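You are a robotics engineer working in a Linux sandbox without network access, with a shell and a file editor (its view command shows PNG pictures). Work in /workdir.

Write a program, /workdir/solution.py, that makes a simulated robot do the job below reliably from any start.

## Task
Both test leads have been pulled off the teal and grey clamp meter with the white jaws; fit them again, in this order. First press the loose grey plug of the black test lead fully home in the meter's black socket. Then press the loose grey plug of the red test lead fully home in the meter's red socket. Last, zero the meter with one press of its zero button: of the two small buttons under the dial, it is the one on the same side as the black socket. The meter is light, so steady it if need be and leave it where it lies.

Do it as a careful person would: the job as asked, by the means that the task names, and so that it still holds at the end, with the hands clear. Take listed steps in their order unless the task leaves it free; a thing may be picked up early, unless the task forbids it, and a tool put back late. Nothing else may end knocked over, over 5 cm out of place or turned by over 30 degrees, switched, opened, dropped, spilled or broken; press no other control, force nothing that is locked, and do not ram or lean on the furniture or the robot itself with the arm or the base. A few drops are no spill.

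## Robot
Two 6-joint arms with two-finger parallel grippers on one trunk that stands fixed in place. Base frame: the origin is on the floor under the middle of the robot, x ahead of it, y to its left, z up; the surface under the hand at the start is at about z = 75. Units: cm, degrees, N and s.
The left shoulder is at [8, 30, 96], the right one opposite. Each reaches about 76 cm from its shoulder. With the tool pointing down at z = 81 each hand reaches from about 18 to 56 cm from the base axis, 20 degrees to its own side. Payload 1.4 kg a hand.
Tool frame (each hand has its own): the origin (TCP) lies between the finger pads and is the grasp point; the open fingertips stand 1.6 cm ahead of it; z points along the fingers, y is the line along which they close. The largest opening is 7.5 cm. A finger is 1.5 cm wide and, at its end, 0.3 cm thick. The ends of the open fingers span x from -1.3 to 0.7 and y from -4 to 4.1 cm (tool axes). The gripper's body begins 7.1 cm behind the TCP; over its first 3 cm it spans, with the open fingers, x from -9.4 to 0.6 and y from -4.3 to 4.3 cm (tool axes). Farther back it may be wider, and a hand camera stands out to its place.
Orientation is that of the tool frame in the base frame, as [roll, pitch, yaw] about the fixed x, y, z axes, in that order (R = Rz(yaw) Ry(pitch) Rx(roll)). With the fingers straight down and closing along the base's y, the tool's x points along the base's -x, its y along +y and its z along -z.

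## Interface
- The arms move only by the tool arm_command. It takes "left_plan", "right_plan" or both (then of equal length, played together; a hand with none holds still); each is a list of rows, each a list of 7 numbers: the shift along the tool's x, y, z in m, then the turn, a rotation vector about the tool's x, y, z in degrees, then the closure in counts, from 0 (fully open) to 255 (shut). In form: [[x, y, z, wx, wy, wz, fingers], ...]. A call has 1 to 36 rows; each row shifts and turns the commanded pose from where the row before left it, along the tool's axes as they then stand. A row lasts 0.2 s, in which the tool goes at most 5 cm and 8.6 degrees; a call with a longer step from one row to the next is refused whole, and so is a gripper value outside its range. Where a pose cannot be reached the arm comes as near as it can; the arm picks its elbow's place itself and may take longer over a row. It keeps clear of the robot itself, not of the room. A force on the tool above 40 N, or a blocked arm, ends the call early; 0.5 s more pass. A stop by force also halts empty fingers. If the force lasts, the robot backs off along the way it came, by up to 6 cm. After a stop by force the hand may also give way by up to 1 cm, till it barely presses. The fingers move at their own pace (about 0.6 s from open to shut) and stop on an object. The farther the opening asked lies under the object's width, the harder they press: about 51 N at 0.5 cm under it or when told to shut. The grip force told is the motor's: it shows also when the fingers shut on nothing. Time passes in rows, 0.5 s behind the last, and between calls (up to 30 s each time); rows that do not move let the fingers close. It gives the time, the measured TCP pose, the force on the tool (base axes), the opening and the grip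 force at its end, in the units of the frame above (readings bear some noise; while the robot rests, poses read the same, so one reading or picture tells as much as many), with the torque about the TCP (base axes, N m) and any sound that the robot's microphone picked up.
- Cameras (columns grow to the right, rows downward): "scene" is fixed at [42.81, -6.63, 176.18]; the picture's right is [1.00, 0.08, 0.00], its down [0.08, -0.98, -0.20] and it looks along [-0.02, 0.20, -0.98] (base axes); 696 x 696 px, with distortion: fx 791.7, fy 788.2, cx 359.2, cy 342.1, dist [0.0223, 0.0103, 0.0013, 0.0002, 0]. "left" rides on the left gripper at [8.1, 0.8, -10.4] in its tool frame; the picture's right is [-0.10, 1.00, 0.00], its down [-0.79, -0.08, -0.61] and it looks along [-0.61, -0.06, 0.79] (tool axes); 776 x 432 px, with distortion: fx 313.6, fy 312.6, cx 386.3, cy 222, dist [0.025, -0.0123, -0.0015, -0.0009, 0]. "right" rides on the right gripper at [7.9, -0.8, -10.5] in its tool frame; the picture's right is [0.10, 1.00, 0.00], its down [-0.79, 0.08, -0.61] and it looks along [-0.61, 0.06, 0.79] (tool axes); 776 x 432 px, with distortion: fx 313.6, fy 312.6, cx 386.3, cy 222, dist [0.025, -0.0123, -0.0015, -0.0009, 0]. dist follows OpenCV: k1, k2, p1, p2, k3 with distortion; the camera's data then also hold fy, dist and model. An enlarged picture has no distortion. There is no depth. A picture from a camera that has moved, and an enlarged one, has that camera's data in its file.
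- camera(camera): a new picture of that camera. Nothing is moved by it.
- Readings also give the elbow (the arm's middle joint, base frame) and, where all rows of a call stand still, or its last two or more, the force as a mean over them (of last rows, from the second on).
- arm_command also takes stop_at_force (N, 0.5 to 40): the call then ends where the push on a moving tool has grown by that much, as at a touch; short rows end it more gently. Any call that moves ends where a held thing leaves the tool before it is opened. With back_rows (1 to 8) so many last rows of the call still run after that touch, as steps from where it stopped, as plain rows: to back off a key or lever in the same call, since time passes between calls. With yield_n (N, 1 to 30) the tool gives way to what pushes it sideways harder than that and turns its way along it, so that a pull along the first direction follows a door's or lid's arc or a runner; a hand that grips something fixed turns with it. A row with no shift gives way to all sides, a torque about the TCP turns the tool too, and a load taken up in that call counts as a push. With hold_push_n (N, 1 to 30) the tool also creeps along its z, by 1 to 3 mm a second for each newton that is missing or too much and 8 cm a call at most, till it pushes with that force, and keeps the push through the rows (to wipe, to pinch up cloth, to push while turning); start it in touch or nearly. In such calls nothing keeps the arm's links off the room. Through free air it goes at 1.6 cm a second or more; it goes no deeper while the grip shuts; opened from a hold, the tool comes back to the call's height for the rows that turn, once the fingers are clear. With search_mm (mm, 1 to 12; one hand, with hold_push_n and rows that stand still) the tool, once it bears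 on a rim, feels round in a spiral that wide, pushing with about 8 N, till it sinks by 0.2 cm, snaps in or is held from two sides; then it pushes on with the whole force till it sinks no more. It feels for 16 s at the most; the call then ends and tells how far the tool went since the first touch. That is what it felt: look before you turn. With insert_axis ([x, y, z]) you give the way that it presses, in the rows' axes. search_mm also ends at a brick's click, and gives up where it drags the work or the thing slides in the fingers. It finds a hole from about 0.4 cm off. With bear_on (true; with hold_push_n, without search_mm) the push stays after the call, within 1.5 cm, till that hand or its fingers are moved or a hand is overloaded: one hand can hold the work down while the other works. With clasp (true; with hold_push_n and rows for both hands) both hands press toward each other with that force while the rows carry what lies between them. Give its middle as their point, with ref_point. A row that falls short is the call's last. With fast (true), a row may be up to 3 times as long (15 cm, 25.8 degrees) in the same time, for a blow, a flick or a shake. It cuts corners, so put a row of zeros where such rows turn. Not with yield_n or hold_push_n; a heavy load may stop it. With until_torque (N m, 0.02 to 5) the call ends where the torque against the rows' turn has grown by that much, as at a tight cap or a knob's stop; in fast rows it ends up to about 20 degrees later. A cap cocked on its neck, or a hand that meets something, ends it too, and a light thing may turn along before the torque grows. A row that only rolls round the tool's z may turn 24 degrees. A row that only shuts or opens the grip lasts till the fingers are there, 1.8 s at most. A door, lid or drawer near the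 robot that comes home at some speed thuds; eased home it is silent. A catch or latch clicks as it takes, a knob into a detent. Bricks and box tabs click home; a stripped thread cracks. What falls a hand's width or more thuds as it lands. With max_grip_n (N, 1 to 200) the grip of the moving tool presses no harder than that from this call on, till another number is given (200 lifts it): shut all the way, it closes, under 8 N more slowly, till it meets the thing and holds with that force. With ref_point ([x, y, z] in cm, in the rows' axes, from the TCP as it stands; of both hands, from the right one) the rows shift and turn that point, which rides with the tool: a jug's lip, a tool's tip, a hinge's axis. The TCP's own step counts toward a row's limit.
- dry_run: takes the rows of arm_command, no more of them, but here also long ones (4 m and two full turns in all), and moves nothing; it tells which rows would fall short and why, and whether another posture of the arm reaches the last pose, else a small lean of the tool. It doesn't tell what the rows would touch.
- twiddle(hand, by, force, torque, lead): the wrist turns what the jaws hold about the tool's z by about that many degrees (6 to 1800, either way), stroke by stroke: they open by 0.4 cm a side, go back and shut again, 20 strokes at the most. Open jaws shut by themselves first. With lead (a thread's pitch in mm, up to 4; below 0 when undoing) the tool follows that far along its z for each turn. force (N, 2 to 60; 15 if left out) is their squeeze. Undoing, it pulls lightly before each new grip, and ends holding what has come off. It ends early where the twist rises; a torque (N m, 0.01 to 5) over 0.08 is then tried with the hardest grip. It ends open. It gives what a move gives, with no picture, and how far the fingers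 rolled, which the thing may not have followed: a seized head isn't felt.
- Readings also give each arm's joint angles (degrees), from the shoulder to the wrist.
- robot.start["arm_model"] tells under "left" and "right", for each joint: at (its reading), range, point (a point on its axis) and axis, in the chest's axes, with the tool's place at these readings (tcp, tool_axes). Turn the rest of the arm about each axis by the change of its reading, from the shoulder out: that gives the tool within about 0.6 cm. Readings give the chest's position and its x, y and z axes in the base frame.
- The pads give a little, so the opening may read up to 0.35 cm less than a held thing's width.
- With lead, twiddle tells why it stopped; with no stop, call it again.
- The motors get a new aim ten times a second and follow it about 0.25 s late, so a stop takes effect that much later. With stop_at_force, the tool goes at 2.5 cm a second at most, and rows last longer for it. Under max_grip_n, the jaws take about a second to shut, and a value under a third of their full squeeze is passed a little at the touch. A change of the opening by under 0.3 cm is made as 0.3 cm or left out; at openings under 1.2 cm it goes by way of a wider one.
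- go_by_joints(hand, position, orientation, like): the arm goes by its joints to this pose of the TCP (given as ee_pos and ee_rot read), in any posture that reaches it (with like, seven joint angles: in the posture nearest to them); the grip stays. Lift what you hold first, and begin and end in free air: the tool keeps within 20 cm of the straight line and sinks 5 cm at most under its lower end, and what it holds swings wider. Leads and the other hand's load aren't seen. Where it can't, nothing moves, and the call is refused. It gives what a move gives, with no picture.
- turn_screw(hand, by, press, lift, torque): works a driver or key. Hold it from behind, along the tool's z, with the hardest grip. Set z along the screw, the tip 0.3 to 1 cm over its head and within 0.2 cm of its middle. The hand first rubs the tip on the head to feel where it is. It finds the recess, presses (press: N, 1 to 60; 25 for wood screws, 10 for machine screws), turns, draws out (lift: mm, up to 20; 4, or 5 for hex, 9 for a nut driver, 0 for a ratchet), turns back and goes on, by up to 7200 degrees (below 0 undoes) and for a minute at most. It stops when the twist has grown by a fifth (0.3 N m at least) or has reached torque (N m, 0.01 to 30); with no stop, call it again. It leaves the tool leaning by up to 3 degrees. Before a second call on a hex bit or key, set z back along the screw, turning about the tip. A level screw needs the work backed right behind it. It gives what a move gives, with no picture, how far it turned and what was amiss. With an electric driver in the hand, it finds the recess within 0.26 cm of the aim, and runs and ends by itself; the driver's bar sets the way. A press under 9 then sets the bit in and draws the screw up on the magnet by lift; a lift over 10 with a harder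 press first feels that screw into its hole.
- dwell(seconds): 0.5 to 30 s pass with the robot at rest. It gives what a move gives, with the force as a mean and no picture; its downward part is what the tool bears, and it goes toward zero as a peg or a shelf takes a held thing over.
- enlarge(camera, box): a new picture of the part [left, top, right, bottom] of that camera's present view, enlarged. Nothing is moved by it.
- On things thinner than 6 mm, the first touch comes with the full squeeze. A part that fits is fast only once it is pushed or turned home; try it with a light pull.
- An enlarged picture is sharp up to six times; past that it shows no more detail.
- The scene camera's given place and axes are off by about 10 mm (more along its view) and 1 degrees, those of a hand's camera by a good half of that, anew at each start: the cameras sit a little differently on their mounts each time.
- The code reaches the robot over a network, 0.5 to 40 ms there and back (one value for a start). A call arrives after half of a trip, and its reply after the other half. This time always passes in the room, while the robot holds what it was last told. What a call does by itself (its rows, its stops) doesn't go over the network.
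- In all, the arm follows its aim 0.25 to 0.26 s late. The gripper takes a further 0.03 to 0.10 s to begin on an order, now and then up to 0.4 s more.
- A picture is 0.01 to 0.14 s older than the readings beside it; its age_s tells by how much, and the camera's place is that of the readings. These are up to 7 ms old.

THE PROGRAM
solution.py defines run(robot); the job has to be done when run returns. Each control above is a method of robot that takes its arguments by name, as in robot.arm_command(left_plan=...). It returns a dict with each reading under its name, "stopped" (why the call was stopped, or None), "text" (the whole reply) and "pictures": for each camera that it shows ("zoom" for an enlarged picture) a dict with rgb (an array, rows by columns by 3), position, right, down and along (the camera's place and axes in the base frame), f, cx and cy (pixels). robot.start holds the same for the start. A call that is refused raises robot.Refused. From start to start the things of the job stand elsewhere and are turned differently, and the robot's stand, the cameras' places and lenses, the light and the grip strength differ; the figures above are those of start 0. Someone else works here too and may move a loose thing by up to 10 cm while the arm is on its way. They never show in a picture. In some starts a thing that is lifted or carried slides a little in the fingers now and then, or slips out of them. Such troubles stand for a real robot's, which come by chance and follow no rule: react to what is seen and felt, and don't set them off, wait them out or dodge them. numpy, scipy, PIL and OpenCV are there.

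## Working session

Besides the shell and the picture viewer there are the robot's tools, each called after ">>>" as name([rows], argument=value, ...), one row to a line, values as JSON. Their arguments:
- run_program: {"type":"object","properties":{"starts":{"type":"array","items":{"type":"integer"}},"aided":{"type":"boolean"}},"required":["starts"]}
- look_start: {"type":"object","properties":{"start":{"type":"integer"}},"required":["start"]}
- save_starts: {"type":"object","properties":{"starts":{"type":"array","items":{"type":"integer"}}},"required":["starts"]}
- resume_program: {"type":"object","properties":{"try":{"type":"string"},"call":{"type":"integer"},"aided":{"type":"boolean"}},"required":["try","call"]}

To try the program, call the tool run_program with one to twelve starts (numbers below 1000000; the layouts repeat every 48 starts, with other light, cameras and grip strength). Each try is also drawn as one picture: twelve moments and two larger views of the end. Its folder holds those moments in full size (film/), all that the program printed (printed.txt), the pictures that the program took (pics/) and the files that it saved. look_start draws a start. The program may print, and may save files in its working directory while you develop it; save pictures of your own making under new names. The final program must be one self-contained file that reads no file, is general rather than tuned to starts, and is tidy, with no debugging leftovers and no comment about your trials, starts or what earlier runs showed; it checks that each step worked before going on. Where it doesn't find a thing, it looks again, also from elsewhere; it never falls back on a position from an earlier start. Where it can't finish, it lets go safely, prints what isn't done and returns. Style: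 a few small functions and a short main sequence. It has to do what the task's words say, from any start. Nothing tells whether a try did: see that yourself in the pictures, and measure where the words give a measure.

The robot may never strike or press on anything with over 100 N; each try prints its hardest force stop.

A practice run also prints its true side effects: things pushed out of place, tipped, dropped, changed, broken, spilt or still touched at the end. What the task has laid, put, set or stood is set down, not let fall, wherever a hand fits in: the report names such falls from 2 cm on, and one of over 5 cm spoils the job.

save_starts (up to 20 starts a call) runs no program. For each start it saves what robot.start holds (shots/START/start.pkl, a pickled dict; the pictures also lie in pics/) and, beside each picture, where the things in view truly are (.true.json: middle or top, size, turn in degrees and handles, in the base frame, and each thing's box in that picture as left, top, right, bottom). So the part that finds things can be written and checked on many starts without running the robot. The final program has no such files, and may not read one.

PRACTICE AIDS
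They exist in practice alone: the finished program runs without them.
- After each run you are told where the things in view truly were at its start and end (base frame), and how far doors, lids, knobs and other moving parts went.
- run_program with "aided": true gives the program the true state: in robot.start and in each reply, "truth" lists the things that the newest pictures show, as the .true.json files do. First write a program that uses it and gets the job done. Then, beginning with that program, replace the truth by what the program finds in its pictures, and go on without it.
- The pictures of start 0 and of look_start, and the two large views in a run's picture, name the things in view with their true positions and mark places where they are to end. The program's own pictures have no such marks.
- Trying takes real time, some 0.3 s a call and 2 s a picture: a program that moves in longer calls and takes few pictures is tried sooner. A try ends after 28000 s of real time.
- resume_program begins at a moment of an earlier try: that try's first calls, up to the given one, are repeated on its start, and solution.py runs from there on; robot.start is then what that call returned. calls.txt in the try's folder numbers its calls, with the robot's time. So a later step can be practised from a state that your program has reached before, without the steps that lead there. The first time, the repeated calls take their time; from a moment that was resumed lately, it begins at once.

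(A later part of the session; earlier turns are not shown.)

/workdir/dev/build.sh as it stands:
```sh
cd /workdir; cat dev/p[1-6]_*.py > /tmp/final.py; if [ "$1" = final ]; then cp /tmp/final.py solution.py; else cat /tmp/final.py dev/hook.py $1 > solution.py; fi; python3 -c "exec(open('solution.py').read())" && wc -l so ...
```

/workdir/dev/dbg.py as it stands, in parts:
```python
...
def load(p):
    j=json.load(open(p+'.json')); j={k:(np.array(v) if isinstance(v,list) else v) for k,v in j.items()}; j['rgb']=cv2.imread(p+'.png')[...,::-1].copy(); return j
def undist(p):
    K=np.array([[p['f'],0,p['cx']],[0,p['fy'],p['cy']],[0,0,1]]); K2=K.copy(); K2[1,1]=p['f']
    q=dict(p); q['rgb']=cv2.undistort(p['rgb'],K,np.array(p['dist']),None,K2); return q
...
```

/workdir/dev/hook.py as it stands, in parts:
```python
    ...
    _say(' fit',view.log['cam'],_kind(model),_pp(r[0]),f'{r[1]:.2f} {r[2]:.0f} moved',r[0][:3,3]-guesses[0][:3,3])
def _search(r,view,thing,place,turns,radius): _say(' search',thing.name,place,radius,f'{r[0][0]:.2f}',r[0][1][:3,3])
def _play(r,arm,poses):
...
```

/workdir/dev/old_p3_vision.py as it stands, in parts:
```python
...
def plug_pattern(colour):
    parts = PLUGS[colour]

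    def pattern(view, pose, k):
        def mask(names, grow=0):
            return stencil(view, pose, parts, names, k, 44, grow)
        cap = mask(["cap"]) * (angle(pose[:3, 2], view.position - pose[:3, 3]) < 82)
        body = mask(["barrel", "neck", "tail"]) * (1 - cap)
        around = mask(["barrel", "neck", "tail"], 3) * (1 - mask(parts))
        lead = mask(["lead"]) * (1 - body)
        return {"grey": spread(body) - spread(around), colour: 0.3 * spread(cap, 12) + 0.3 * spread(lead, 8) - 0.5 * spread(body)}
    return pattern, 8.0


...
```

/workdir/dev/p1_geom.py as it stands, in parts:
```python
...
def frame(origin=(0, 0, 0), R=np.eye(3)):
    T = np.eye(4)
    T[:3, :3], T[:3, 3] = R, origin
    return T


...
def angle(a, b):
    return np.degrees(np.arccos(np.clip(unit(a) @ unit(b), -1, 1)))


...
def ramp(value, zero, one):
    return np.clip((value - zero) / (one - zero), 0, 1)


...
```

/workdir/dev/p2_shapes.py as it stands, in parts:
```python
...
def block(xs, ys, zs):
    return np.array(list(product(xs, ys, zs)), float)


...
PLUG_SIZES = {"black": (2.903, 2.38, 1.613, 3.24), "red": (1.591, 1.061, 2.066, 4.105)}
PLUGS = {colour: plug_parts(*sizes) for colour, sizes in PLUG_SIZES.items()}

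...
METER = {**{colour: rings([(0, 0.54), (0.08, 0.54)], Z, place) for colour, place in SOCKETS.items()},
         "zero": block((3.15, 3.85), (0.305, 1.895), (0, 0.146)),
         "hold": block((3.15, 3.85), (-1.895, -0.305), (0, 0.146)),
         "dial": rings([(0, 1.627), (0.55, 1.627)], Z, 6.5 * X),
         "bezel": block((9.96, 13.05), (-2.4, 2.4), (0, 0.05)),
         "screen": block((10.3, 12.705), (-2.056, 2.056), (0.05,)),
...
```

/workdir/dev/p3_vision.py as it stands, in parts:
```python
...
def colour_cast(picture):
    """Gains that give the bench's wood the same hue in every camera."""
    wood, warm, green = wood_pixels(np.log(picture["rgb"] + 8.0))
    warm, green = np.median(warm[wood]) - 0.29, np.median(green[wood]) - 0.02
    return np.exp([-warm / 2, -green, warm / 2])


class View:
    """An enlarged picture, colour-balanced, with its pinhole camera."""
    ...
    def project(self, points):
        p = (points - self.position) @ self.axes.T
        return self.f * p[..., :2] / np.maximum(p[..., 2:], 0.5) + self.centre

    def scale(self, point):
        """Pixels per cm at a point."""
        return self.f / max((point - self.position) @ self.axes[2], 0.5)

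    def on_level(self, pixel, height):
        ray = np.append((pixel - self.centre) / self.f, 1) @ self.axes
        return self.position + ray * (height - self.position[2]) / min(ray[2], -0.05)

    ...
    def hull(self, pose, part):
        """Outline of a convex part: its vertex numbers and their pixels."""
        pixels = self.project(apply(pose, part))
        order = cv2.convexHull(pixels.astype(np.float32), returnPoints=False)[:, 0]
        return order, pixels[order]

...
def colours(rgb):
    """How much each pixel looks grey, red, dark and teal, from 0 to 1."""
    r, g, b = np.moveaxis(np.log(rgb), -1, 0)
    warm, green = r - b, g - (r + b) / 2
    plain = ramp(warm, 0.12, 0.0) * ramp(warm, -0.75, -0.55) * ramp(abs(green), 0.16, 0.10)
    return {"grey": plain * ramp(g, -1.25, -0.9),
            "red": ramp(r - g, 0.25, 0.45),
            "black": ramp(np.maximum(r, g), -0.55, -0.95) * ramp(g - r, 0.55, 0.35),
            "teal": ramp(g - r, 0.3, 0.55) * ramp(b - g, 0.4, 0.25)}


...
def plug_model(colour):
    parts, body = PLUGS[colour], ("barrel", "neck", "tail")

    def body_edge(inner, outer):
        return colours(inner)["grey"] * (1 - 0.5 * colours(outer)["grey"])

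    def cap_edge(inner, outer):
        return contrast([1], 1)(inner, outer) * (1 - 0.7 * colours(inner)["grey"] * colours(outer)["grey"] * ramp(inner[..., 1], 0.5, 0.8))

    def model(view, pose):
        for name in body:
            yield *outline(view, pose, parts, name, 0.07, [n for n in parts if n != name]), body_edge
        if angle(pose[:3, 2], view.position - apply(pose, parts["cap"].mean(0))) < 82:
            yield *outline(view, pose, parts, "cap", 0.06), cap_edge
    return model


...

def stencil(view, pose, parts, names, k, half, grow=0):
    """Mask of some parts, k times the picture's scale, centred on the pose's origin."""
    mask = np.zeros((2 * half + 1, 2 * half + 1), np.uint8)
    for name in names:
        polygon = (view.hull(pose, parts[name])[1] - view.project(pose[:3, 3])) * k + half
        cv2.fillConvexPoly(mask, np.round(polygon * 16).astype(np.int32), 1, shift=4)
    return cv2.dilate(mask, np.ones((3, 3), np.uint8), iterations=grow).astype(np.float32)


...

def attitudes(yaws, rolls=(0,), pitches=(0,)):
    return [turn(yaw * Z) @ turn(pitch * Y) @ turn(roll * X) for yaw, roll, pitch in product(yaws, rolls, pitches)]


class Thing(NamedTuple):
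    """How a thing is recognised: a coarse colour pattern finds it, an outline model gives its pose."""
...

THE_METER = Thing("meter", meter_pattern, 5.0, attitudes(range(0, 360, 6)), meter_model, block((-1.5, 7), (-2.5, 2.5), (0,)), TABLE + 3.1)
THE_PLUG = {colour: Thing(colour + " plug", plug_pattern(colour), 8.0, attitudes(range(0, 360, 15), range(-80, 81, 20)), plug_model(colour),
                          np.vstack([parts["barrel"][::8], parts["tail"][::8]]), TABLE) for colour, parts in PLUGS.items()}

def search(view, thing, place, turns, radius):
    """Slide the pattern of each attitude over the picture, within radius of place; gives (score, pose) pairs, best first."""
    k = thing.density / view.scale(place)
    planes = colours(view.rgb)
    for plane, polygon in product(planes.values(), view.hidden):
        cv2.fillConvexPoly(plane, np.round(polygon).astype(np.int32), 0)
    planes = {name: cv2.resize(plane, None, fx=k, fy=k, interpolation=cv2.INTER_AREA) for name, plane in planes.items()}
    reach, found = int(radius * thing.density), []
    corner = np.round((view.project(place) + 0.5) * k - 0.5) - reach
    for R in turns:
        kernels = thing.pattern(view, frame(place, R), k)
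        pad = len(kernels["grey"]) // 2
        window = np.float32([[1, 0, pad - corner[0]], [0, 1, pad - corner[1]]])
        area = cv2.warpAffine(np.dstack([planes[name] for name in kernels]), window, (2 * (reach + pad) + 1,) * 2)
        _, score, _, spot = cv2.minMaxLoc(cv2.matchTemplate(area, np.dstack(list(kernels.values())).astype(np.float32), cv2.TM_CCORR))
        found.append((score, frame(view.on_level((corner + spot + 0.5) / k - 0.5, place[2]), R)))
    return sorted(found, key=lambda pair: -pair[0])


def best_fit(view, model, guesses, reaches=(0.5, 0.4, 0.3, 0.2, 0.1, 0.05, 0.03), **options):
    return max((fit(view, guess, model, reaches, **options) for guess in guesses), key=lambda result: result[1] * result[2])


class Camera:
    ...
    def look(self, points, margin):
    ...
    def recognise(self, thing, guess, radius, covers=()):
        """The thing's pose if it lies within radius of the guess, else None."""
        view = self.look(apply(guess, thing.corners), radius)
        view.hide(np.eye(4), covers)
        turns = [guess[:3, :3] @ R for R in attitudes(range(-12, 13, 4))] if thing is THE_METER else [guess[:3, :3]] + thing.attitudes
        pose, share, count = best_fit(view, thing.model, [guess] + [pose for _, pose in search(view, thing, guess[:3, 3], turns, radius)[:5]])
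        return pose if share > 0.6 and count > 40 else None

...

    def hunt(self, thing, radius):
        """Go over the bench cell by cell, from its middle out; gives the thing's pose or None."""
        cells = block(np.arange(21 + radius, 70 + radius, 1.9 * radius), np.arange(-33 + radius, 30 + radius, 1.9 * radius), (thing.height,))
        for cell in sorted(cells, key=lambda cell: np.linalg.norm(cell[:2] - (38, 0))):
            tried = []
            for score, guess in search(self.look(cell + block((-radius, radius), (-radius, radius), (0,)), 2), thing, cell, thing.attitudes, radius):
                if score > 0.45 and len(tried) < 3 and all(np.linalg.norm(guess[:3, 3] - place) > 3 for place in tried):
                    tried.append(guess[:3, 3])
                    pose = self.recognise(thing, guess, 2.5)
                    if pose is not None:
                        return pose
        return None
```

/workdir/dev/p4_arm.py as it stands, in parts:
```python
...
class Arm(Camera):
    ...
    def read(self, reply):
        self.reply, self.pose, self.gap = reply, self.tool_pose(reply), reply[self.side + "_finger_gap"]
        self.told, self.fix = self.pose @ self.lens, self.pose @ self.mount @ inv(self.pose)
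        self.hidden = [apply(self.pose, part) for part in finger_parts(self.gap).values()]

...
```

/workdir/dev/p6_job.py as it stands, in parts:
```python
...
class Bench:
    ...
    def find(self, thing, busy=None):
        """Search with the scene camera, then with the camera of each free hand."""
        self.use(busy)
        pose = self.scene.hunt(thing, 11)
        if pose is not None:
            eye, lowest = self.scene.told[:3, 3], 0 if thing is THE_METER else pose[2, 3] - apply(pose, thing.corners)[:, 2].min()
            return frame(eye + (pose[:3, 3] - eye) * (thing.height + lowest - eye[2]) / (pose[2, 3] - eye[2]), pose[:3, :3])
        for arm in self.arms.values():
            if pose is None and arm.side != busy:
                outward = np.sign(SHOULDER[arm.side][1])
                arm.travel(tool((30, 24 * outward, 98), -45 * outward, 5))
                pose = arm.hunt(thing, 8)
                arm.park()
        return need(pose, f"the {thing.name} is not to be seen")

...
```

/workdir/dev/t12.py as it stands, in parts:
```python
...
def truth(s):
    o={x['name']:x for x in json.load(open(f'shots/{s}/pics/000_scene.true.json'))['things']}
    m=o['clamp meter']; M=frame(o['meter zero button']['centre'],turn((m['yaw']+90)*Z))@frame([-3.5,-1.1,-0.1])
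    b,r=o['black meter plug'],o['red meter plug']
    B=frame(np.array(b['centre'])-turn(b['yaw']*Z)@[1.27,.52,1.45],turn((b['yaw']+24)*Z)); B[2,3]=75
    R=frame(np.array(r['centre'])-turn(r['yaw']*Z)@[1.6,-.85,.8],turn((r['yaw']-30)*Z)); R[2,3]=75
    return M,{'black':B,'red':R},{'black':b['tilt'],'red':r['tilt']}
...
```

View /workdir/viz/a.png

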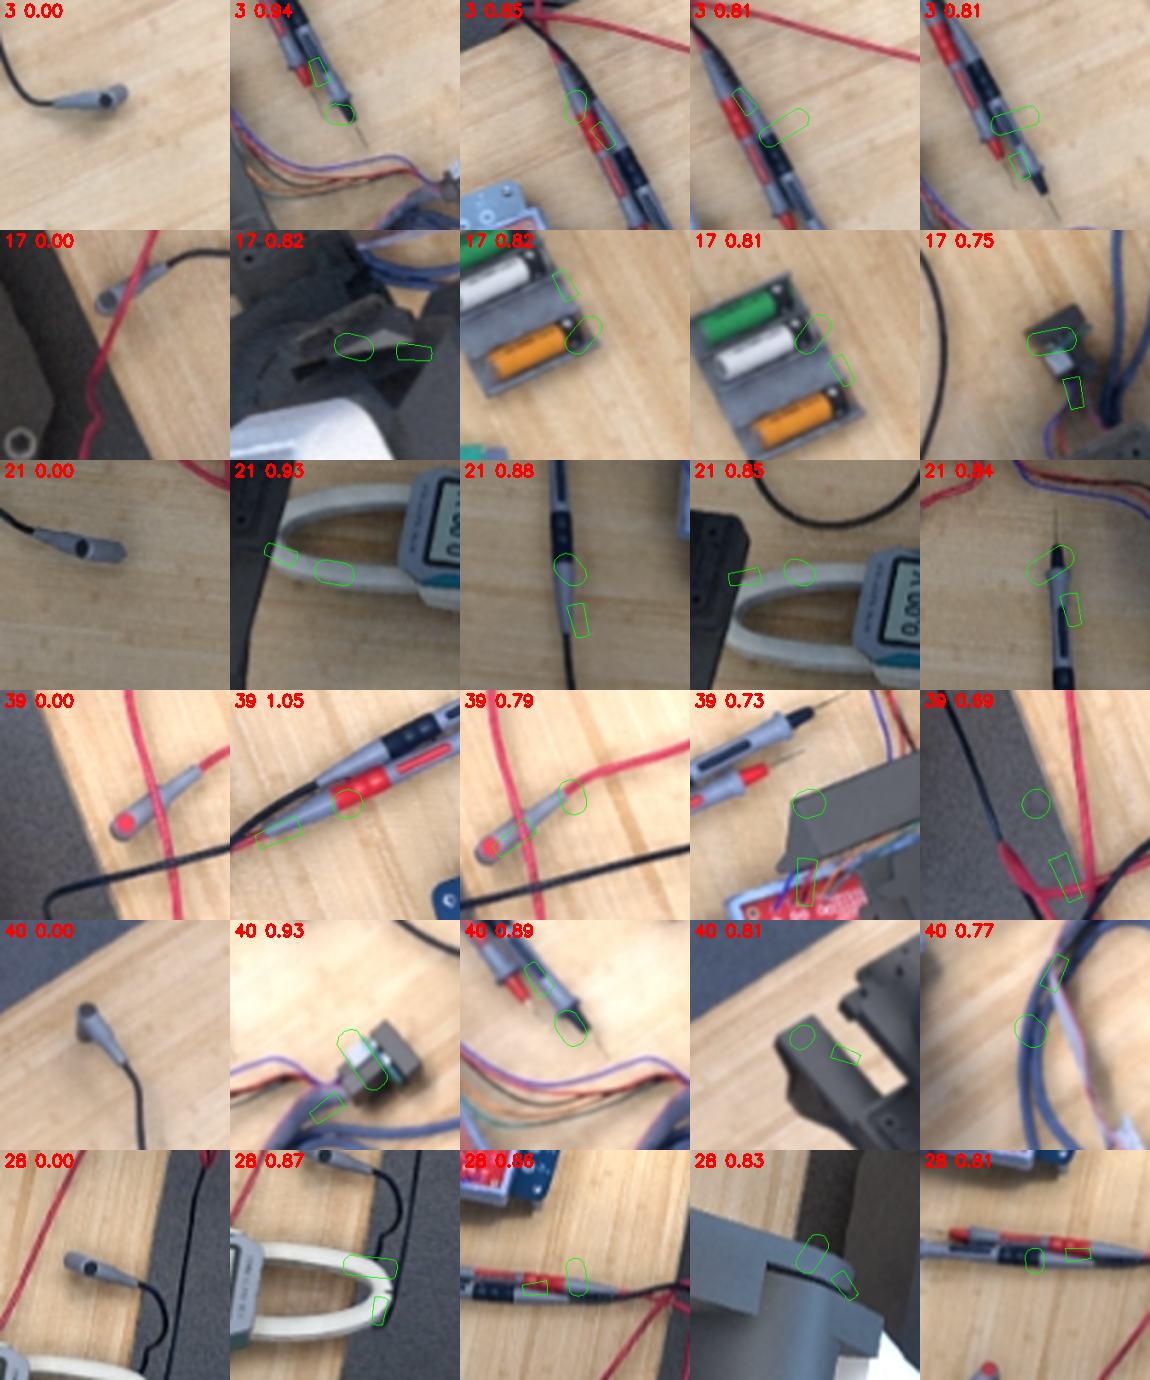

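```bash
cd /workdir && python3 - <<'E'
s=open('dev/p3_vision.py').read()
s=s.replace('''"""How much each pixel looks grey, red, dark and teal, from 0 to 1."""''','''"""How much each pixel looks grey, red, dark, teal and wooden, from 0 to 1."""''')
s=s.replace('''ramp(b - g, 0.4, 0.25)}''','''ramp(b - g, 0.4, 0.25),
            "wood": ramp(warm, 0.05, 0.17) * ramp(r - g, 0.4, 0.28) * ramp(g, -0.9, -0.6)}''')
a=s.index('def stencil'); b=s.index('def attitudes')
s=s[:a]+'''def stencils(view, pose, parts, density, extent):
    """A function that draws the mask of some parts, with density pixels per cm, centred on the pose's origin."""
    half, k = int(extent * density), density / view.scale(pose[:3, 3])
    polygons = {name: (view.hull(pose, part)[1] - view.project(pose[:3, 3])) * k + half for name, part in parts.items()}

    def mask(*names, grow=0):
        drawn = np.zeros((2 * half + 1, 2 * half + 1), np.uint8)
        for name in names:
            cv2.fillConvexPoly(drawn, np.round(polygons[name] * 16).astype(np.int32), 1, shift=4)
        return cv2.dilate(drawn, np.ones((3, 3), np.uint8), iterations=round(grow * density)).astype(np.float32)
    return mask


def spread(mask, least=1):
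    return mask / max(mask.sum(), least)


def plug_pattern(colour):
    def pattern(view, pose, density):
        mask = stencils(view, pose, PLUGS[colour], density, 5.5)
        cap = mask("cap") * (angle(pose[:3, 2], view.position - pose[:3, 3]) < 82)
        body, lead = spread(mask(*BODY) * (1 - cap)), mask("lead") * (1 - mask(*BODY))
        around = spread(mask(*BODY, grow=0.4) * (1 - mask(*PLUGS[colour])))
        return {"grey": 0.7 * body - 0.5 * around, "wood": 0.5 * around - 0.4 * body,
                colour: 0.3 * spread(cap, density ** 2 / 5) + 0.3 * spread(lead, density ** 2 / 8) - 0.5 * body}
    return pattern


def meter_pattern(view, pose, density):
    mask = stencils(view, pose, dict(METER, case=block((-2.2, 12), (-3, 3), (0,))), density, 15)
    dark = mask("black", "zero", "hold", "dial")
    face = spread(mask("panel") * (1 - dark) * (1 - mask("red", "bezel")))
    return {"grey": 0.4 * face - 0.2 * spread(dark), "teal": 0.4 * spread(mask("case") * (1 - mask("panel"))) - 0.4 * face,
            "red": 0.3 * spread(mask("red")) - 0.3 * face, "black": 0.15 * spread(mask("black")) + 0.15 * spread(mask("dial")) - 0.3 * face}


'''+s[b:]
s=s.replace('''    parts, body = PLUGS[colour], ("barrel", "neck", "tail")
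''','''    parts = PLUGS[colour]
''').replace("for name in body:","for name in BODY:")
s=s.replace('THE_METER = Thing("meter", meter_pattern, 5.0, attitudes(range(0, 360, 6))','THE_METER = Thing("meter", meter_pattern, 5.0, attitudes(range(0, 360, 5))')
a=s.index('def search'); b=s.index('def best_fit')
s=s[:a]+'''def search(view, thing, place, turns, radius, density):
    """Slide the pattern of each attitude over the picture, within radius of place; gives (score, pose) pairs, best first."""
    k = density / view.scale(place)
    planes = colours(view.rgb)
    for plane, polygon in product(planes.values(), view.hidden):
        cv2.fillConvexPoly(plane, np.round(polygon).astype(np.int32), 0)
    planes = {name: cv2.resize(plane, None, fx=k, fy=k, interpolation=cv2.INTER_AREA) for name, plane in planes.items()}
    reach, found = int(radius * density), []
    corner = np.round((view.project(place) + 0.5) * k - 0.5) - reach
    for R in turns:
        kernels = thing.pattern(view, frame(place, R), density)
        pad = len(kernels["grey"]) // 2
        window = np.float32([[1, 0, pad - corner[0]], [0, 1, pad - corner[1]]])
        area = cv2.warpAffine(np.dstack([planes[name] for name in kernels]), window, (2 * (reach + pad) + 1,) * 2)
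        scores = cv2.matchTemplate(area, np.dstack(list(kernels.values())).astype(np.float32), cv2.TM_CCORR)
        for _ in range(2):
            _, score, _, spot = cv2.minMaxLoc(scores)
            found.append((score, frame(view.on_level((corner + spot + 0.5) / k - 0.5, place[2]), R)))
            cv2.circle(scores, spot, int(3 * density), -1, -1)
    return sorted(found, key=lambda pair: -pair[0])


'''+s[b:]
s=s.replace("search(view, thing, guess[:3, 3], turns, radius)[:5]","search(view, thing, guess[:3, 3], turns, radius, thing.density)[:5]")
a=s.index('    def hunt')
s=s[:a]+'''    def hunt(self, thing, radius):
        """Go over the bench cell by cell, then look closely at the likeliest places; gives the thing's pose or None."""
        found, tried = [], []
        for cell in block(np.arange(19 + radius, 66, 2 * radius), np.arange(-36 + radius, 36, 2 * radius), (thing.height,)):
            view = self.look(cell + block((-radius, radius), (-radius, radius), (0,)), 3)
            found += search(view, thing, cell, thing.attitudes[::2], radius + 0.5, 0.7 * thing.density)
        for _, guess in sorted(found, key=lambda pair: -pair[0]):
            if len(tried) < 10 and all(np.linalg.norm(guess[:3, 3] - place) > 3 for place in tried):
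                tried.append(guess[:3, 3])
                pose = self.recognise(thing, guess, 2.5)
                if pose is not None:
                    return pose
        return None
'''
open('dev/p3_vision.py','w').write(s)
s=open('dev/p2_shapes.py').read()
s=s.replace('''PLUGS = {colour''','''BODY = ("barrel", "neck", "tail")
PLUGS = {colour''')
open('dev/p2_shapes.py','w').write(s)
s=open('dev/p6_job.py').read()
s=s.replace("self.scene.hunt(thing, 11)","self.scene.hunt(thing, 12)")
open('dev/p6_job.py','w').write(s)
s=open('dev/hook.py').read()
s=s.replace("def _search(r,view,thing,place,turns,radius):","def _search(r,view,thing,place,turns,radius,d):")
open('dev/hook.py','w').write(s)
E
cat > dev/t13.py <<'E'
import sys; argv=sys.argv; sys.argv=argv[:1]
exec(open('/workdir/dev/t12.py').read())
for s in range(int(argv[1]),48,2):
    M,P,T=truth(s); pic=undist(load(f'shots/{s}/pics/000_scene')); v=View(pic,colour_cast(pic),np.eye(4)); line=f'{s:2d}'; t0=time.time()
    for c in P:
        r=sorted([x for cell in block((31,55),(-24,0,24),(75,)) for x in search(v,THE_PLUG[c],cell,THE_PLUG[c].attitudes[::2],12.5,5.6)],key=lambda x:-x[0])
        d=np.array([np.linalg.norm(p[:2,3]-P[c][:2,3]) for _,p in r]); sc=np.array([x for x,_ in r]); tried=[]
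        for (x,p),e in zip(r,d):
            if e<4.5: break
            if all(np.linalg.norm(p[:3,3]-q)>3 for q in tried): tried.append(p[:3,3])
        line+=f' | {c[0]} t{T[c]:2d} {sc[d<4.5].max(initial=0):.2f} {sc[d>=4.5].max(initial=0):.2f} r{len(tried)}'
    print(line,f'{time.time()-t0:.0f}s',flush=True)
E
(python3 dev/t13.py 0 > /tmp/a.txt & python3 dev/t13.py 1 > /tmp/b.txt; wait); sort -n /tmp/a.txt /tmp/b.txt | paste - -
```

```text
 0 | b t 1 1.17 0.96 r0 | r t 8 1.30 1.14 r0 9s	 1 | b t56 1.10 1.04 r0 | r t 5 1.14 1.01 r0 9s
 2 | b t22 0.98 1.05 r1 | r t 0 1.09 1.02 r0 8s	 3 | b t34 0.93 0.97 r3 | r t32 1.33 0.95 r0 9s
 4 | b t 4 0.99 1.04 r1 | r t14 1.19 1.03 r0 8s	 5 | b t 5 1.08 0.97 r0 | r t 6 1.15 1.02 r0 8s
 6 | b t 1 1.01 0.96 r0 | r t 1 1.35 1.03 r0 10s	 7 | b t 4 1.04 1.02 r0 | r t85 1.09 1.07 r0 9s
 8 | b t 0 1.16 1.01 r0 | r t 7 1.13 1.03 r0 8s	 9 | b t 9 1.02 1.04 r1 | r t 7 1.20 1.08 r0 9s
10 | b t 6 1.08 1.01 r0 | r t11 1.11 1.07 r0 9s	11 | b t 1 1.31 1.11 r0 | r t 1 1.17 1.07 r0 9s
12 | b t41 0.95 1.01 r2 | r t 1 1.21 1.05 r0 8s	13 | b t 7 1.17 1.06 r0 | r t10 1.20 1.06 r0 9s
14 | b t 1 0.93 1.01 r3 | r t 1 1.00 1.00 r1 9s	15 | b t 1 1.15 0.99 r0 | r t 1 1.27 1.15 r0 8s
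16 | b t90 0.81 1.01 r7 | r t 0 1.25 1.10 r0 10s	17 | b t 4 0.67 0.91 r31 | r t 8 1.20 0.92 r0 8s
18 | b t45 1.03 1.03 r0 | r t 1 1.33 1.11 r0 7s	19 | b t48 1.05 1.01 r0 | r t28 1.06 0.94 r0 8s
20 | b t29 0.97 0.93 r0 | r t 8 1.23 0.99 r0 8s	21 | b t36 1.01 1.06 r2 | r t12 1.24 1.11 r0 7s
22 | b t 7 0.91 0.99 r2 | r t 9 1.08 1.01 r0 8s	23 | b t12 0.92 1.02 r3 | r t 5 1.24 1.15 r0 7s
24 | b t 0 1.22 0.97 r0 | r t 5 0.89 0.93 r3 8s	25 | b t79 1.18 0.92 r0 | r t 3 1.18 0.99 r0 8s
26 | b t 6 1.21 1.02 r0 | r t10 1.30 1.08 r0 8s	27 | b t 6 1.12 0.98 r0 | r t19 1.20 0.98 r0 9s
28 | b t40 0.93 0.97 r1 | r t 6 1.29 0.96 r0 8s	29 | b t 9 1.15 1.05 r0 | r t 2 1.25 1.03 r0 8s
30 | b t 3 1.09 0.87 r0 | r t 3 1.26 1.08 r0 7s	31 | b t 0 0.94 0.90 r0 | r t 5 1.19 1.00 r0 8s
32 | b t 4 1.15 0.94 r0 | r t 1 1.03 0.93 r0 7s	33 | b t38 1.11 0.98 r0 | r t 3 1.39 0.96 r0 7s
34 | b t10 1.05 1.05 r1 | r t11 1.13 1.10 r0 8s	35 | b t 4 1.04 1.03 r0 | r t 3 1.29 1.13 r0 8s
36 | b t32 1.02 0.86 r0 | r t 9 1.12 0.95 r0 8s	37 | b t 1 1.12 0.97 r0 | r t 4 1.11 1.02 r0 8s
38 | b t10 1.10 1.06 r0 | r t76 0.65 0.98 r30 8s	39 | b t 3 0.97 1.13 r1 | r t 5 1.05 1.02 r0 8s
40 | b t 1 1.03 0.91 r0 | r t10 0.98 1.00 r1 9s	41 | b t 3 0.95 1.03 r1 | r t 7 1.30 1.00 r0 8s
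42 | b t 7 0.96 1.02 r1 | r t82 1.14 0.94 r0 10s	43 | b t 1 1.01 1.07 r1 | r t11 1.34 0.99 r0 8s
44 | b t 0 0.95 1.05 r4 | r t 3 1.16 1.00 r0 8s	45 | b t 2 1.03 1.01 r0 | r t 3 1.29 1.04 r0 8s
46 | b t 7 1.22 1.09 r0 | r t 8 1.28 1.12 r0 8s	47 | b t 6 0.97 1.04 r1 | r t17 1.34 1.08 r0 8s
```

```bash
cd /workdir && sh dev/build.sh
```

```text
967 solution.py
```

>>> run_program(starts=[4,14,29,3,13,30])

```text
start 4: the program ran to its end; ended at 202 s after 151 calls; force stops 0; side effects: none; picture: runs/010_start4/film.png
truly, at the start (base frame, cm): black meter plug middle [34.4, 10.6, 76.4], turned -157.0 degrees; clamp meter middle [57.5, 0.9, 76.5], turned -96.0 degrees; red meter plug middle [31.0, -2.1, 75.6], turned 41.0 degrees; meter zero button middle [51.2, 2.6, 78.1], slid to -0.0 (shut 0.0, open 0.1); needle post six middle [39.5, -35.5, 78.7], turned to 0.0 degrees (shut 0.0, open 25.0); needle post seven middle [38.1, -35.4, 78.7], turned to 0.0 degrees (shut 0.0, open 25.0); probe needle four middle [42.2, -35.4, 78.9], slid to 0.0 (shut 0.0, open 1.2); needle point three middle [44.6, -33.0, 78.8], turned to 0.2 degrees (shut 0.0, open -6.0); needle post five middle [40.9, -35.5, 78.7], turned to 0.0 degrees (shut 0.0, open 25.0); circuit board middle [43.6, -26.6, 78.6], turned 177.0 degrees; needle post four middle [42.4, -35.7, 78.7], turned to 0.0 degrees (shut 0.0, open 25.0); probe station middle [42.8, -30.5, 76.4], turned 176.0 degrees; board holder middle [43.6, -26.6, 77.9], turned 177.0 degrees; needle point two middle [45.9, -33.2, 78.8], turned to 0.2 degrees (shut 0.0, open -6.0); needle post three middle [43.9, -35.8, 78.7], turned to 0.0 degrees (shut 0.0, open 25.0); needle point one middle [46.9, -33.2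, 78.8], turned to 0.2 degrees (shut 0.0, open -6.0)
truly, at the end (base frame, cm): black meter plug middle [46.2, 3.0, 79.7], turned 150.0 degrees; clamp meter middle [57.4, 0.8, 76.5], turned -96.0 degrees; red meter plug middle [47.6, -1.2, 79.0], turned -57.0 degrees; meter zero button middle [51.1, 2.5, 78.1], slid to -0.0 (shut 0.0, open 0.1); probe needle seven middle [36.8, -39.1, 78.9], slid to 0.0 (shut 0.0, open 1.2); probe needle six middle [38.3, -39.5, 79.0], slid to 0.0 (shut 0.0, open 1.2); probe needle five middle [39.2, -39.4, 78.9], slid to 0.0 (shut 0.0, open 1.2); red test lead middle [35.2, -52.5, 75.9]; needle post seven middle [38.1, -35.4, 78.7], turned to 0.0 degrees (shut 0.0, open 25.0); needle post six middle [39.5, -35.5, 78.7], turned to 0.0 degrees (shut 0.0, open 25.0); probe needle three middle [42.0, -40.6, 79.0], slid to 0.0 (shut 0.0, open 0.4); test lead clip middle [43.6, -41.4, 79.7], turned 176.0 degrees; needle post five middle [40.9, -35.5, 78.7], turned to 0.0 degrees (shut 0.0, open 25.0); probe needle two middle [43.8, -40.6, 79.0], slid to 0.0 (shut 0.0, open 0.4); probe needle four middle [42.2, -35.4, 78.9], slid to 0.0 (shut 0.0, open 1.2); crocodile clip lever middle [41.7, -44.0, 75.7], turned to -0.0 degrees (shut 0.0, open 20.0)
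truly, parts that move: meter zero button slides from 0 (shut) to 1 (open) mm: -0 at the start, -0 to 1 on the way, -0 at the end; needle post six turns from 0 (shut) to 25 (open) degrees: 0 at the start, 0 to 0 on the way, 0 at the end; needle post seven turns from 0 (shut) to 25 (open) degrees: 0 at the start, 0 to 0 on the way, 0 at the end; probe needle four slides from 0 (shut) to 12 (open) mm: 0 at the start, 0 to 0 on the way, 0 at the end; needle point three turns from 0 (shut) to -6 (open) degrees: 0.2 at the start, 0.2 to 0.2 on the way, 0.2 at the end; needle post five turns from 0 (shut) to 25 (open) degrees: 0 at the start, 0 to 0 on the way, 0 at the end; needle post four turns from 0 (shut) to 25 (open) degrees: 0 at the start, 0 to 0 on the way, 0 at the end; needle point two turns from 0 (shut) to -6 (open) degrees: 0.2 at the start, 0.2 to 0.2 on the way, 0.2 at the end

start 14: the program ran to its end; ended at 192 s after 146 calls; force stops 0; side effects: none; picture: runs/010_start14/film.png
truly, at the start (base frame, cm): black meter plug middle [43.4, 7.2, 76.4], turned 19.0 degrees; clamp meter middle [32.5, -6.5, 76.5], turned 97.0 degrees; red meter plug middle [26.9, -17.3, 75.8], turned -13.0 degrees; meter zero button middle [39.0, -6.9, 78.1], slid to -0.0 (shut 0.0, open 0.1); circuit board middle [38.6, -31.6, 78.6], turned 177.0 degrees; board holder middle [38.6, -31.6, 77.9], turned 177.0 degrees; red hook-up wire middle [41.8, -23.5, 78.4]; black hook-up wire middle [42.0, -23.6, 78.1]; blue hook-up wire middle [41.3, -23.3, 78.2]; orange hook-up wire middle [42.5, -23.8, 77.8]; needle point three middle [39.6, -38.0, 78.8], turned to 0.2 degrees (shut 0.0, open -6.0); needle point two middle [40.9, -38.2, 78.8], turned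 to 0.2 degrees (shut 0.0, open -6.0); teal hook-up wire middle [42.8, -23.9, 77.6]; probe station middle [37.8, -35.5, 76.4], turned 176.0 degrees; needle point one middle [41.9, -38.2, 78.8], turned to 0.2 degrees (shut 0.0, open -6.0); channel one scope probe middle [47.8, -36.4, 78.6], turned 176.0 degrees
truly, at the end (base frame, cm): black meter plug middle [43.8, -6.4, 79.7], turned -24.0 degrees; clamp meter middle [32.4, -6.6, 76.5], turned 97.0 degrees; red meter plug middle [38.9, 0.7, 75.7], turned 6.0 degrees; meter zero button middle [39.0, -6.9, 78.1], slid to -0.0 (shut 0.0, open 0.1); probe needle seven middle [31.8, -44.1, 78.9], slid to 0.0 (shut 0.0, open 1.2); probe needle six middle [33.3, -44.5, 79.0], slid to 0.0 (shut 0.0, open 1.2); probe needle five middle [34.2, -44.4, 78.9], slid to 0.0 (shut 0.0, open 1.2); needle post seven middle [33.1, -40.4, 78.7], turned to 0.0 degrees (shut 0.0, open 25.0); needle post six middle [34.5, -40.5, 78.7], turned to 0.0 degrees (shut 0.0, open 25.0); probe needle three middle [37.0, -45.6, 79.0], slid to 0.0 (shut 0.0, open 0.4); needle post five middle [35.9, -40.5, 78.7], turned to 0.0 degrees (shut 0.0, open 25.0); test lead clip middle [38.6, -46.4, 79.7], turned 176.0 degrees; probe needle four middle [37.2, -40.4, 78.9], slid to 0.0 (shut 0.0, open 1.2); needle post four middle [37.4, -40.7, 78.7], turned to 0.0 degrees (shut 0.0, open 25.0); probe needle two middle [38.8, -45.6, 79.0], slid to 0.0 (shut 0.0, open 0.4); needle post three middle [38.9, -40.8, 78.7], turned to 0.0 degrees (shut 0.0, open 25.0)
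truly, parts that move: meter zero button slides from 0 (shut) to 1 (open) mm: -0 at the start, -0 to -0 on the way, -0 at the end; needle point three turns from 0 (shut) to -6 (open) degrees: 0.2 at the start, 0.2 to 0.2 on the way, 0.2 at the end; needle point two turns from 0 (shut) to -6 (open) degrees: 0.2 at the start, 0.2 to 0.2 on the way, 0.2 at the end; needle point one turns from 0 (shut) to -6 (open) degrees: 0.2 at the start, 0.2 to 0.2 on the way, 0.2 at the end; probe needle seven slides from 0 (shut) to 12 (open) mm: 0 at the start, 0 to 0 on the way, 0 at the end; probe needle six slides from 0 (shut) to 12 (open) mm: 0 at the start, 0 to 0 on the way, 0 at the end; probe needle five slides from 0 (shut) to 12 (open) mm: 0 at the start, 0 to 0 on the way, 0 at the end; needle post seven turns from 0 (shut) to 25 (open) degrees: 0 at the start, 0 to 0 on the way, 0 at the end

start 29: the program ran to its end; ended at 251 s after 201 calls; force stops 0; side effects: meter black plug is still touched; picture: runs/010_start29/film.png
truly, at the start (base frame, cm): black meter plug middle [45.1, -4.3, 76.3], turned 93.0 degrees; clamp meter middle [72.8, -6.7, 76.9], turned -82.0 degrees; red meter plug middle [39.6, -3.5, 75.7], turned -89.0 degrees; meter zero button middle [66.2, -6.4, 78.3], slid to -0.0 (shut 0.0, open 0.1); circuit board middle [48.6, -31.6, 78.6], turned 177.0 degrees; board holder middle [48.6, -31.6, 77.9], turned 177.0 degrees; needle post seven middle [43.1, -40.4, 78.7], turned to 0.0 degrees (shut 0.0, open 25.0); red test probe middle [43.1, -23.0, 75.6], turned -87.0 degrees; probe station middle [47.8, -35.5, 76.4], turned 176.0 degrees; needle post six middle [44.5, -40.5, 78.7], turned to 0.0 degrees (shut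 0.0, open 25.0); needle post five middle [45.9, -40.5, 78.7], turned to 0.0 degrees (shut 0.0, open 25.0); probe needle four middle [47.2, -40.4, 78.9], slid to 0.0 (shut 0.0, open 1.2); black test probe middle [46.0, -21.7, 75.6], turned -85.0 degrees; needle post four middle [47.4, -40.7, 78.7], turned to 0.0 degrees (shut 0.0, open 25.0); blue hook-up wire middle [51.3, -23.4, 78.1]; red hook-up wire middle [51.8, -23.6, 78.3]
truly, at the end (base frame, cm): black meter plug middle [63.3, -5.0, 81.3], turned 23.0 degrees; clamp meter middle [72.8, -6.7, 76.9], turned -82.0 degrees; red meter plug middle [39.6, -3.5, 75.7], turned -89.0 degrees; meter zero button middle [66.2, -6.4, 78.3], slid to -0.0 (shut 0.0, open 0.1); meter hold button middle [66.5, -8.5, 78.6], slid to -0.0 (shut 0.0, open 0.1); meter dial middle [69.4, -7.0, 78.8], turned to 35.0 degrees (shut 0.0, open 105.0); debug adapter middle [56.6, -16.3, 76.4], turned -180.0 degrees; small usb plug middle [67.1, -17.7, 76.0], turned -73.0 degrees; clamp jaw trigger middle [75.3, -3.1, 76.5], turned to -0.0 degrees (shut 0.0, open 18.0); usb stick middle [68.9, 5.9, 75.4], turned -110.0 degrees; ribbon cable middle [56.4, -18.7, 76.4], turned to -0.1 degrees (shut 0.0, open 80.0); cartridge fuse middle [64.5, 10.0, 75.3], turned -11.0 degrees; debug programmer middle [68.5, -22.2, 76.3], turned -73.0 degrees; ribbon cable middle [67.1, -24.7, 78.1], turned to -1.5 degrees (shut 0.0, open 80.0); ribbon cable middle [63.3, -25.1, 77.4], turned to -0.6 degrees (shut 0.0, open 80.0); ribbon cable plug middle [69.1, -24.1, 77.9], turned -73.0 degrees
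truly, parts that move: meter zero button slides from 0 (shut) to 1 (open) mm: -0 at the start, -0 to -0 on the way, -0 at the end; needle post seven turns from 0 (shut) to 25 (open) degrees: 0 at the start, 0 to 0 on the way, 0 at the end; needle post six turns from 0 (shut) to 25 (open) degrees: 0 at the start, 0 to 0 on the way, 0 at the end; needle post five turns from 0 (shut) to 25 (open) degrees: 0 at the start, 0 to 0 on the way, 0 at the end; probe needle four slides from 0 (shut) to 12 (open) mm: 0 at the start, 0 to 0 on the way, 0 at the end; needle post four turns from 0 (shut) to 25 (open) degrees: 0 at the start, 0 to 0 on the way, 0 at the end; probe needle seven slides from 0 (shut) to 12 (open) mm: 0 at the start, 0 to 0 on the way, 0 at the end; probe needle six slides from 0 (shut) to 12 (open) mm: 0 at the start, 0 to 0 on the way, 0 at the end
**k)
           ~^^^^^^^^
  File "solution.py", line 837, in carry
    return need(seat, "the meter is not where it was"), held
           ~~~~^^^^^^^^^^^^^^^^^^^^^^^^^^^^^^^^^^^^^^^
  File "solution.py", line 721, in need
    raise Trouble(trouble)
<run_path>.Trouble: the meter is not where it was

start 3: the program ran to its end; ended at 109 s after 83 calls; force stops 0; side effects: meter black lead is still touched; picture: runs/010_start3/film.png
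truly, at the start (base frame, cm): black meter plug middle [34.3, 19.6, 75.9], turned -141.0 degrees; clamp meter middle [61.1, -5.0, 76.7], turned -102.0 degrees; red meter plug middle [35.2, -4.0, 75.6], turned 13.0 degrees; meter zero button middle [55.0, -2.6, 78.4], slid to -0.0 (shut 0.0, open 0.1); circuit board middle [38.6, -31.6, 78.6], turned 177.0 degrees; board holder middle [38.6, -31.6, 77.9], turned 177.0 degrees; red hook-up wire middle [41.8, -23.6, 78.3]; blue hook-up wire middle [41.3, -23.4, 78.1]; black hook-up wire middle [42.0, -23.6, 78.0]; orange hook-up wire middle [42.5, -23.8, 77.7]; needle point three middle [39.6, -38.0, 78.8], turned to 0.2 degrees (shut 0.0, open -6.0); needle point two middle [40.9, -38.2, 78.8], turned to 0.2 degrees (shut 0.0, open -6.0); teal hook-up wire middle [42.8, -23.9, 77.4]; probe station middle [37.8, -35.5, 76.4], turned 176.0 degrees; needle point one middle [41.9, -38.2, 78.8], turned to 0.2 degrees (shut 0.0, open -6.0); channel one scope probe middle [47.8, -36.4, 78.6], turned 176.0 degrees
truly, at the end (base frame, cm): black meter plug middle [52.6, -2.8, 80.0], turned -67.0 degrees; clamp meter middle [61.1, -5.0, 76.7], turned -102.0 degrees; red meter plug middle [35.1, -4.0, 75.6], turned 17.0 degrees; meter zero button middle [55.0, -2.5, 78.4], slid to -0.0 (shut 0.0, open 0.1); black meter lead middle [28.4, -10.3, 70.8]; red meter lead middle [30.2, -16.5, 69.8]; black test probe middle [36.0, -21.7, 75.6], turned -85.0 degrees; debug adapter middle [46.6, -16.3, 76.4], turned -180.0 degrees; red test probe middle [33.1, -23.0, 75.6], turned -87.0 degrees; ribbon cable middle [46.4, -18.7, 76.4], turned to -0.1 degrees (shut 0.0, open 80.0); meter hold button middle [54.6, -4.7, 78.4],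 slid to -0.0 (shut 0.0, open 0.1); blue hook-up wire middle [41.3, -23.4, 78.1]; red hook-up wire middle [41.8, -23.6, 78.3]; ribbon cable middle [46.4, -20.4, 76.6], turned to -0.0 degrees (shut 0.0, open 80.0); black hook-up wire middle [42.0, -23.6, 78.0]; orange hook-up wire middle [42.5, -23.8, 77.7]
truly, parts that move: meter zero button slides from 0 (shut) to 1 (open) mm: -0 at the start, -0 to -0 on the way, -0 at the end; needle point three turns from 0 (shut) to -6 (open) degrees: 0.2 at the start, 0.2 to 0.2 on the way, 0.2 at the end; needle point two turns from 0 (shut) to -6 (open) degrees: 0.2 at the start, 0.2 to 0.2 on the way, 0.2 at the end; needle point one turns from 0 (shut) to -6 (open) degrees: 0.2 at the start, 0.2 to 0.2 on the way, 0.2 at the end; probe needle six slides from 0 (shut) to 12 (open) mm: 0 at the start, 0 to 0 on the way, 0 at the end; probe needle five slides from 0 (shut) to 12 (open) mm: 0 at the start, 0 to 0 on the way, 0 at the end; needle post six turns from 0 (shut) to 25 (open) degrees: 0 at the start, 0 to 0 on the way, 0 at the end; needle post five turns from 0 (shut) to 25 (open) degrees: 0 at the start, 0 to 0 on the way, 0 at the end
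)
           ~^^^^^^^^
  File "solution.py", line 795, in in_hand
    need(arm.gap > 0.7, "the plug is not in the fingers")
    ~~~~^^^^^^^^^^^^^^^^^^^^^^^^^^^^^^^^^^^^^^^^^^^^^^^^^
  File "solution.py", line 721, in need
    raise Trouble(trouble)
<run_path>.Trouble: the plug is not in the fingers

start 13: the program ran to its end; ended at 85 s after 73 calls; force stops 0; side effects: meter black plug is still touched; picture: runs/010_start13/film.png
truly, at the start (base frame, cm): black meter plug middle [36.6, 13.2, 76.3], turned -11.0 degrees; clamp meter middle [52.1, 18.0, 76.7], turned -1.0 degrees; red meter plug middle [37.3, 2.3, 75.5], turned 37.0 degrees; meter zero button middle [50.9, 11.6, 78.5], slid to -0.0 (shut 0.0, open 0.1); needle post seven middle [43.1, -35.4, 78.7], turned to 0.0 degrees (shut 0.0, open 25.0); needle post six middle [44.5, -35.5, 78.7], turned to 0.0 degrees (shut 0.0, open 25.0); needle post five middle [45.9, -35.5, 78.7], turned to 0.0 degrees (shut 0.0, open 25.0); probe needle four middle [47.2, -35.4, 78.9], slid to 0.0 (shut 0.0, open 1.2); probe needle seven middle [41.8, -39.1, 78.9], slid to 0.0 (shut 0.0, open 1.2); needle post four middle [47.4, -35.7, 78.7], turned to 0.0 degrees (shut 0.0, open 25.0); probe needle six middle [43.3, -39.5, 79.0], slid to 0.0 (shut 0.0, open 1.2); circuit board middle [48.6, -26.6, 78.6], turned 177.0 degrees; probe station middle [47.8, -30.5, 76.4], turned 176.0 degrees; needle point three middle [49.6, -33.0, 78.8], turned to 0.2 degrees (shut 0.0, open -6.0); probe needle five middle [44.2, -39.4, 78.9], slid to 0.0 (shut 0.0, open 1.2); board holder middle [48.6, -26.6, 77.9], turned 177.0 degrees
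truly, at the end (base frame, cm): black meter plug middle [52.6, 3.9, 83.7], turned -69.0 degrees; clamp meter middle [51.6, 11.6, 76.9], turned 33.0 degrees; red meter plug middle [37.3, 2.1, 75.5], turned 29.0 degrees; meter zero button middle [54.3, 5.8, 78.8], slid to -0.0 (shut 0.0, open 0.1); meter dial middle [53.6, 8.9, 78.9], turned to 35.0 degrees (shut 0.0, open 105.0); meter hold button middle [56.2, 7.0, 78.5], slid to -0.0 (shut 0.0, open 0.1); clamp jaw trigger middle [47.2, 12.4, 77.3], turned to -0.0 degrees (shut 0.0, open 18.0); debug adapter middle [56.6, -11.3, 76.4], turned -180.0 degrees; usb stick middle [68.9, 10.9, 75.4], turned -110.0 degrees; ribbon cable middle [56.4, -13.7, 76.4], turned to -0.1 degrees (shut 0.0, open 80.0); black meter lead middle [39.2, -4.9, 70.4]; cartridge fuse middle [64.5, 20.0, 75.3], turned -11.0 degrees; probe needle seven middle [41.8, -39.1, 78.9], slid to 0.0 (shut 0.0, open 1.2); ribbon cable middle [56.4, -15.4, 76.6], turned to -0.0 degrees (shut 0.0, open 80.0); probe needle six middle [43.3, -39.5, 79.0], slid to 0.0 (shut 0.0, open 1.2); probe needle five middle [44.2, -39.4, 78.9], slid to 0.0 (shut 0.0, open 1.2)
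truly, parts that move: meter zero button slides from 0 (shut) to 1 (open) mm: -0 at the start, -0 to -0 on the way, -0 at the end; needle post seven turns from 0 (shut) to 25 (open) degrees: 0 at the start, 0 to 0 on the way, 0 at the end; needle post six turns from 0 (shut) to 25 (open) degrees: 0 at the start, 0 to 0 on the way, 0 at the end; needle post five turns from 0 (shut) to 25 (open) degrees: 0 at the start, 0 to 0 on the way, 0 at the end; probe needle four slides from 0 (shut) to 12 (open) mm: 0 at the start, 0 to 0 on the way, 0 at the end; probe needle seven slides from 0 (shut) to 12 (open) mm: 0 at the start, 0 to 0 on the way, 0 at the end; needle post four turns from 0 (shut) to 25 (open) degrees: 0 at the start, 0 to 0 on the way, 0 at the end; probe needle six slides from 0 (shut) to 12 (open) mm: 0 at the start, 0 to 0 on the way, 0 at the end
h.find(THE_METER, arm.side), None
                  ~~~~~~~~~~^^^^^^^^^^^^^^^^^^^^^
  File "solution.py", line 752, in find
    return need(pose, f"the {thing.name} is not to be seen")
  File "solution.py", line 721, in need
    raise Trouble(trouble)
<run_path>.Trouble: the meter is not to be seen

start 30: the program ran to its end; ended at 33 s after 37 calls; force stops 0; side effects: none; picture: runs/010_start30/film.png
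truly, at the start (base frame, cm): black meter plug middle [40.2, 5.8, 76.4], turned -174.0 degrees; clamp meter middle [48.6, 15.3, 76.5], turned 81.0 degrees; red meter plug middle [39.8, 0.2, 75.7], turned 18.0 degrees; meter zero button middle [54.8, 13.2, 78.1], slid to -0.0 (shut 0.0, open 0.1); needle post seven middle [43.1, -35.4, 78.7], turned to 0.0 degrees (shut 0.0, open 25.0); needle post six middle [44.5, -35.5, 78.7], turned to 0.0 degrees (shut 0.0, open 25.0); needle post five middle [45.9, -35.5, 78.7], turned to 0.0 degrees (shut 0.0, open 25.0); probe needle four middle [47.2, -35.4, 78.9], slid to 0.0 (shut 0.0, open 1.2); probe needle seven middle [41.8, -39.1, 78.9], slid to 0.0 (shut 0.0, open 1.2); needle post four middle [47.4, -35.7, 78.7], turned to 0.0 degrees (shut 0.0, open 25.0); probe needle six middle [43.3, -39.5, 79.0], slid to 0.0 (shut 0.0, open 1.2); probe station middle [47.8, -30.5, 76.4], turned 176.0 degrees; probe needle five middle [44.2, -39.4, 78.9], slid to 0.0 (shut 0.0, open 1.2); circuit board middle [48.6, -26.6, 78.6], turned 177.0 degrees; needle point three middle [49.6, -33.0, 78.8], turned to 0.2 degrees (shut 0.0, open -6.0); board holder middle [48.6, -26.6, 77.9], turned 177.0 degrees
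truly, at the end (base frame, cm): black meter plug middle [40.2, 5.8, 76.4], turned -174.0 degrees; clamp meter middle [48.6, 15.3, 76.5], turned 81.0 degrees; red meter plug middle [39.8, 0.2, 75.7], turned 18.0 degrees; meter zero button middle [54.8, 13.2, 78.1], slid to -0.0 (shut 0.0, open 0.1); clamp jaw trigger middle [45.1, 12.6, 76.5], turned to -0.0 degrees (shut 0.0, open 18.0); meter dial middle [52.0, 14.7, 78.5], turned to 35.0 degrees (shut 0.0, open 105.0); meter hold button middle [55.1, 15.3, 78.1], slid to -0.0 (shut 0.0, open 0.1); red meter lead middle [41.1, -14.1, 70.5]; probe needle seven middle [41.8, -39.1, 78.9], slid to 0.0 (shut 0.0, open 1.2); debug adapter middle [56.6, -11.3, 76.4], turned -180.0 degrees; probe needle six middle [43.3, -39.5, 79.0], slid to 0.0 (shut 0.0, open 1.2); black test probe middle [46.0, -16.7, 75.6], turned -85.0 degrees; red test lead middle [40.2, -52.5, 75.9]; cartridge fuse middle [64.5, 15.0, 75.3], turned -11.0 degrees; probe needle five middle [44.2, -39.4, 78.9], slid to 0.0 (shut 0.0, open 1.2); red test probe middle [43.1, -18.0, 75.6], turned -87.0 degrees
truly, parts that move: meter zero button slides from 0 (shut) to 1 (open) mm: -0 at the start, -0 to -0 on the way, -0 at the end; needle post seven turns from 0 (shut) to 25 (open) degrees: 0 at the start, 0 to 0 on the way, 0 at the end; needle post six turns from 0 (shut) to 25 (open) degrees: 0 at the start, 0 to 0 on the way, 0 at the end; needle post five turns from 0 (shut) to 25 (open) degrees: 0 at the start, 0 to 0 on the way, 0 at the end; probe needle four slides from 0 (shut) to 12 (open) mm: 0 at the start, 0 to 0 on the way, 0 at the end; probe needle seven slides from 0 (shut) to 12 (open) mm: 0 at the start, 0 to 0 on the way, 0 at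 the end; needle post four turns from 0 (shut) to 25 (open) degrees: 0 at the start, 0 to 0 on the way, 0 at the end; probe needle six slides from 0 (shut) to 12 (open) mm: 0 at the start, 0 to 0 on the way, 0 at the end
e 812, in pick
    rest = home_in(arm, wanted, 0.15, plug @ above)
  File "solution.py", line 960, in home_in
    return _home_in(arm,w,*a,**k)
  File "solution.py", line 771, in home_in
    raise Trouble("the hand does not come to its place")
<run_path>.Trouble: the hand does not come to its place
```

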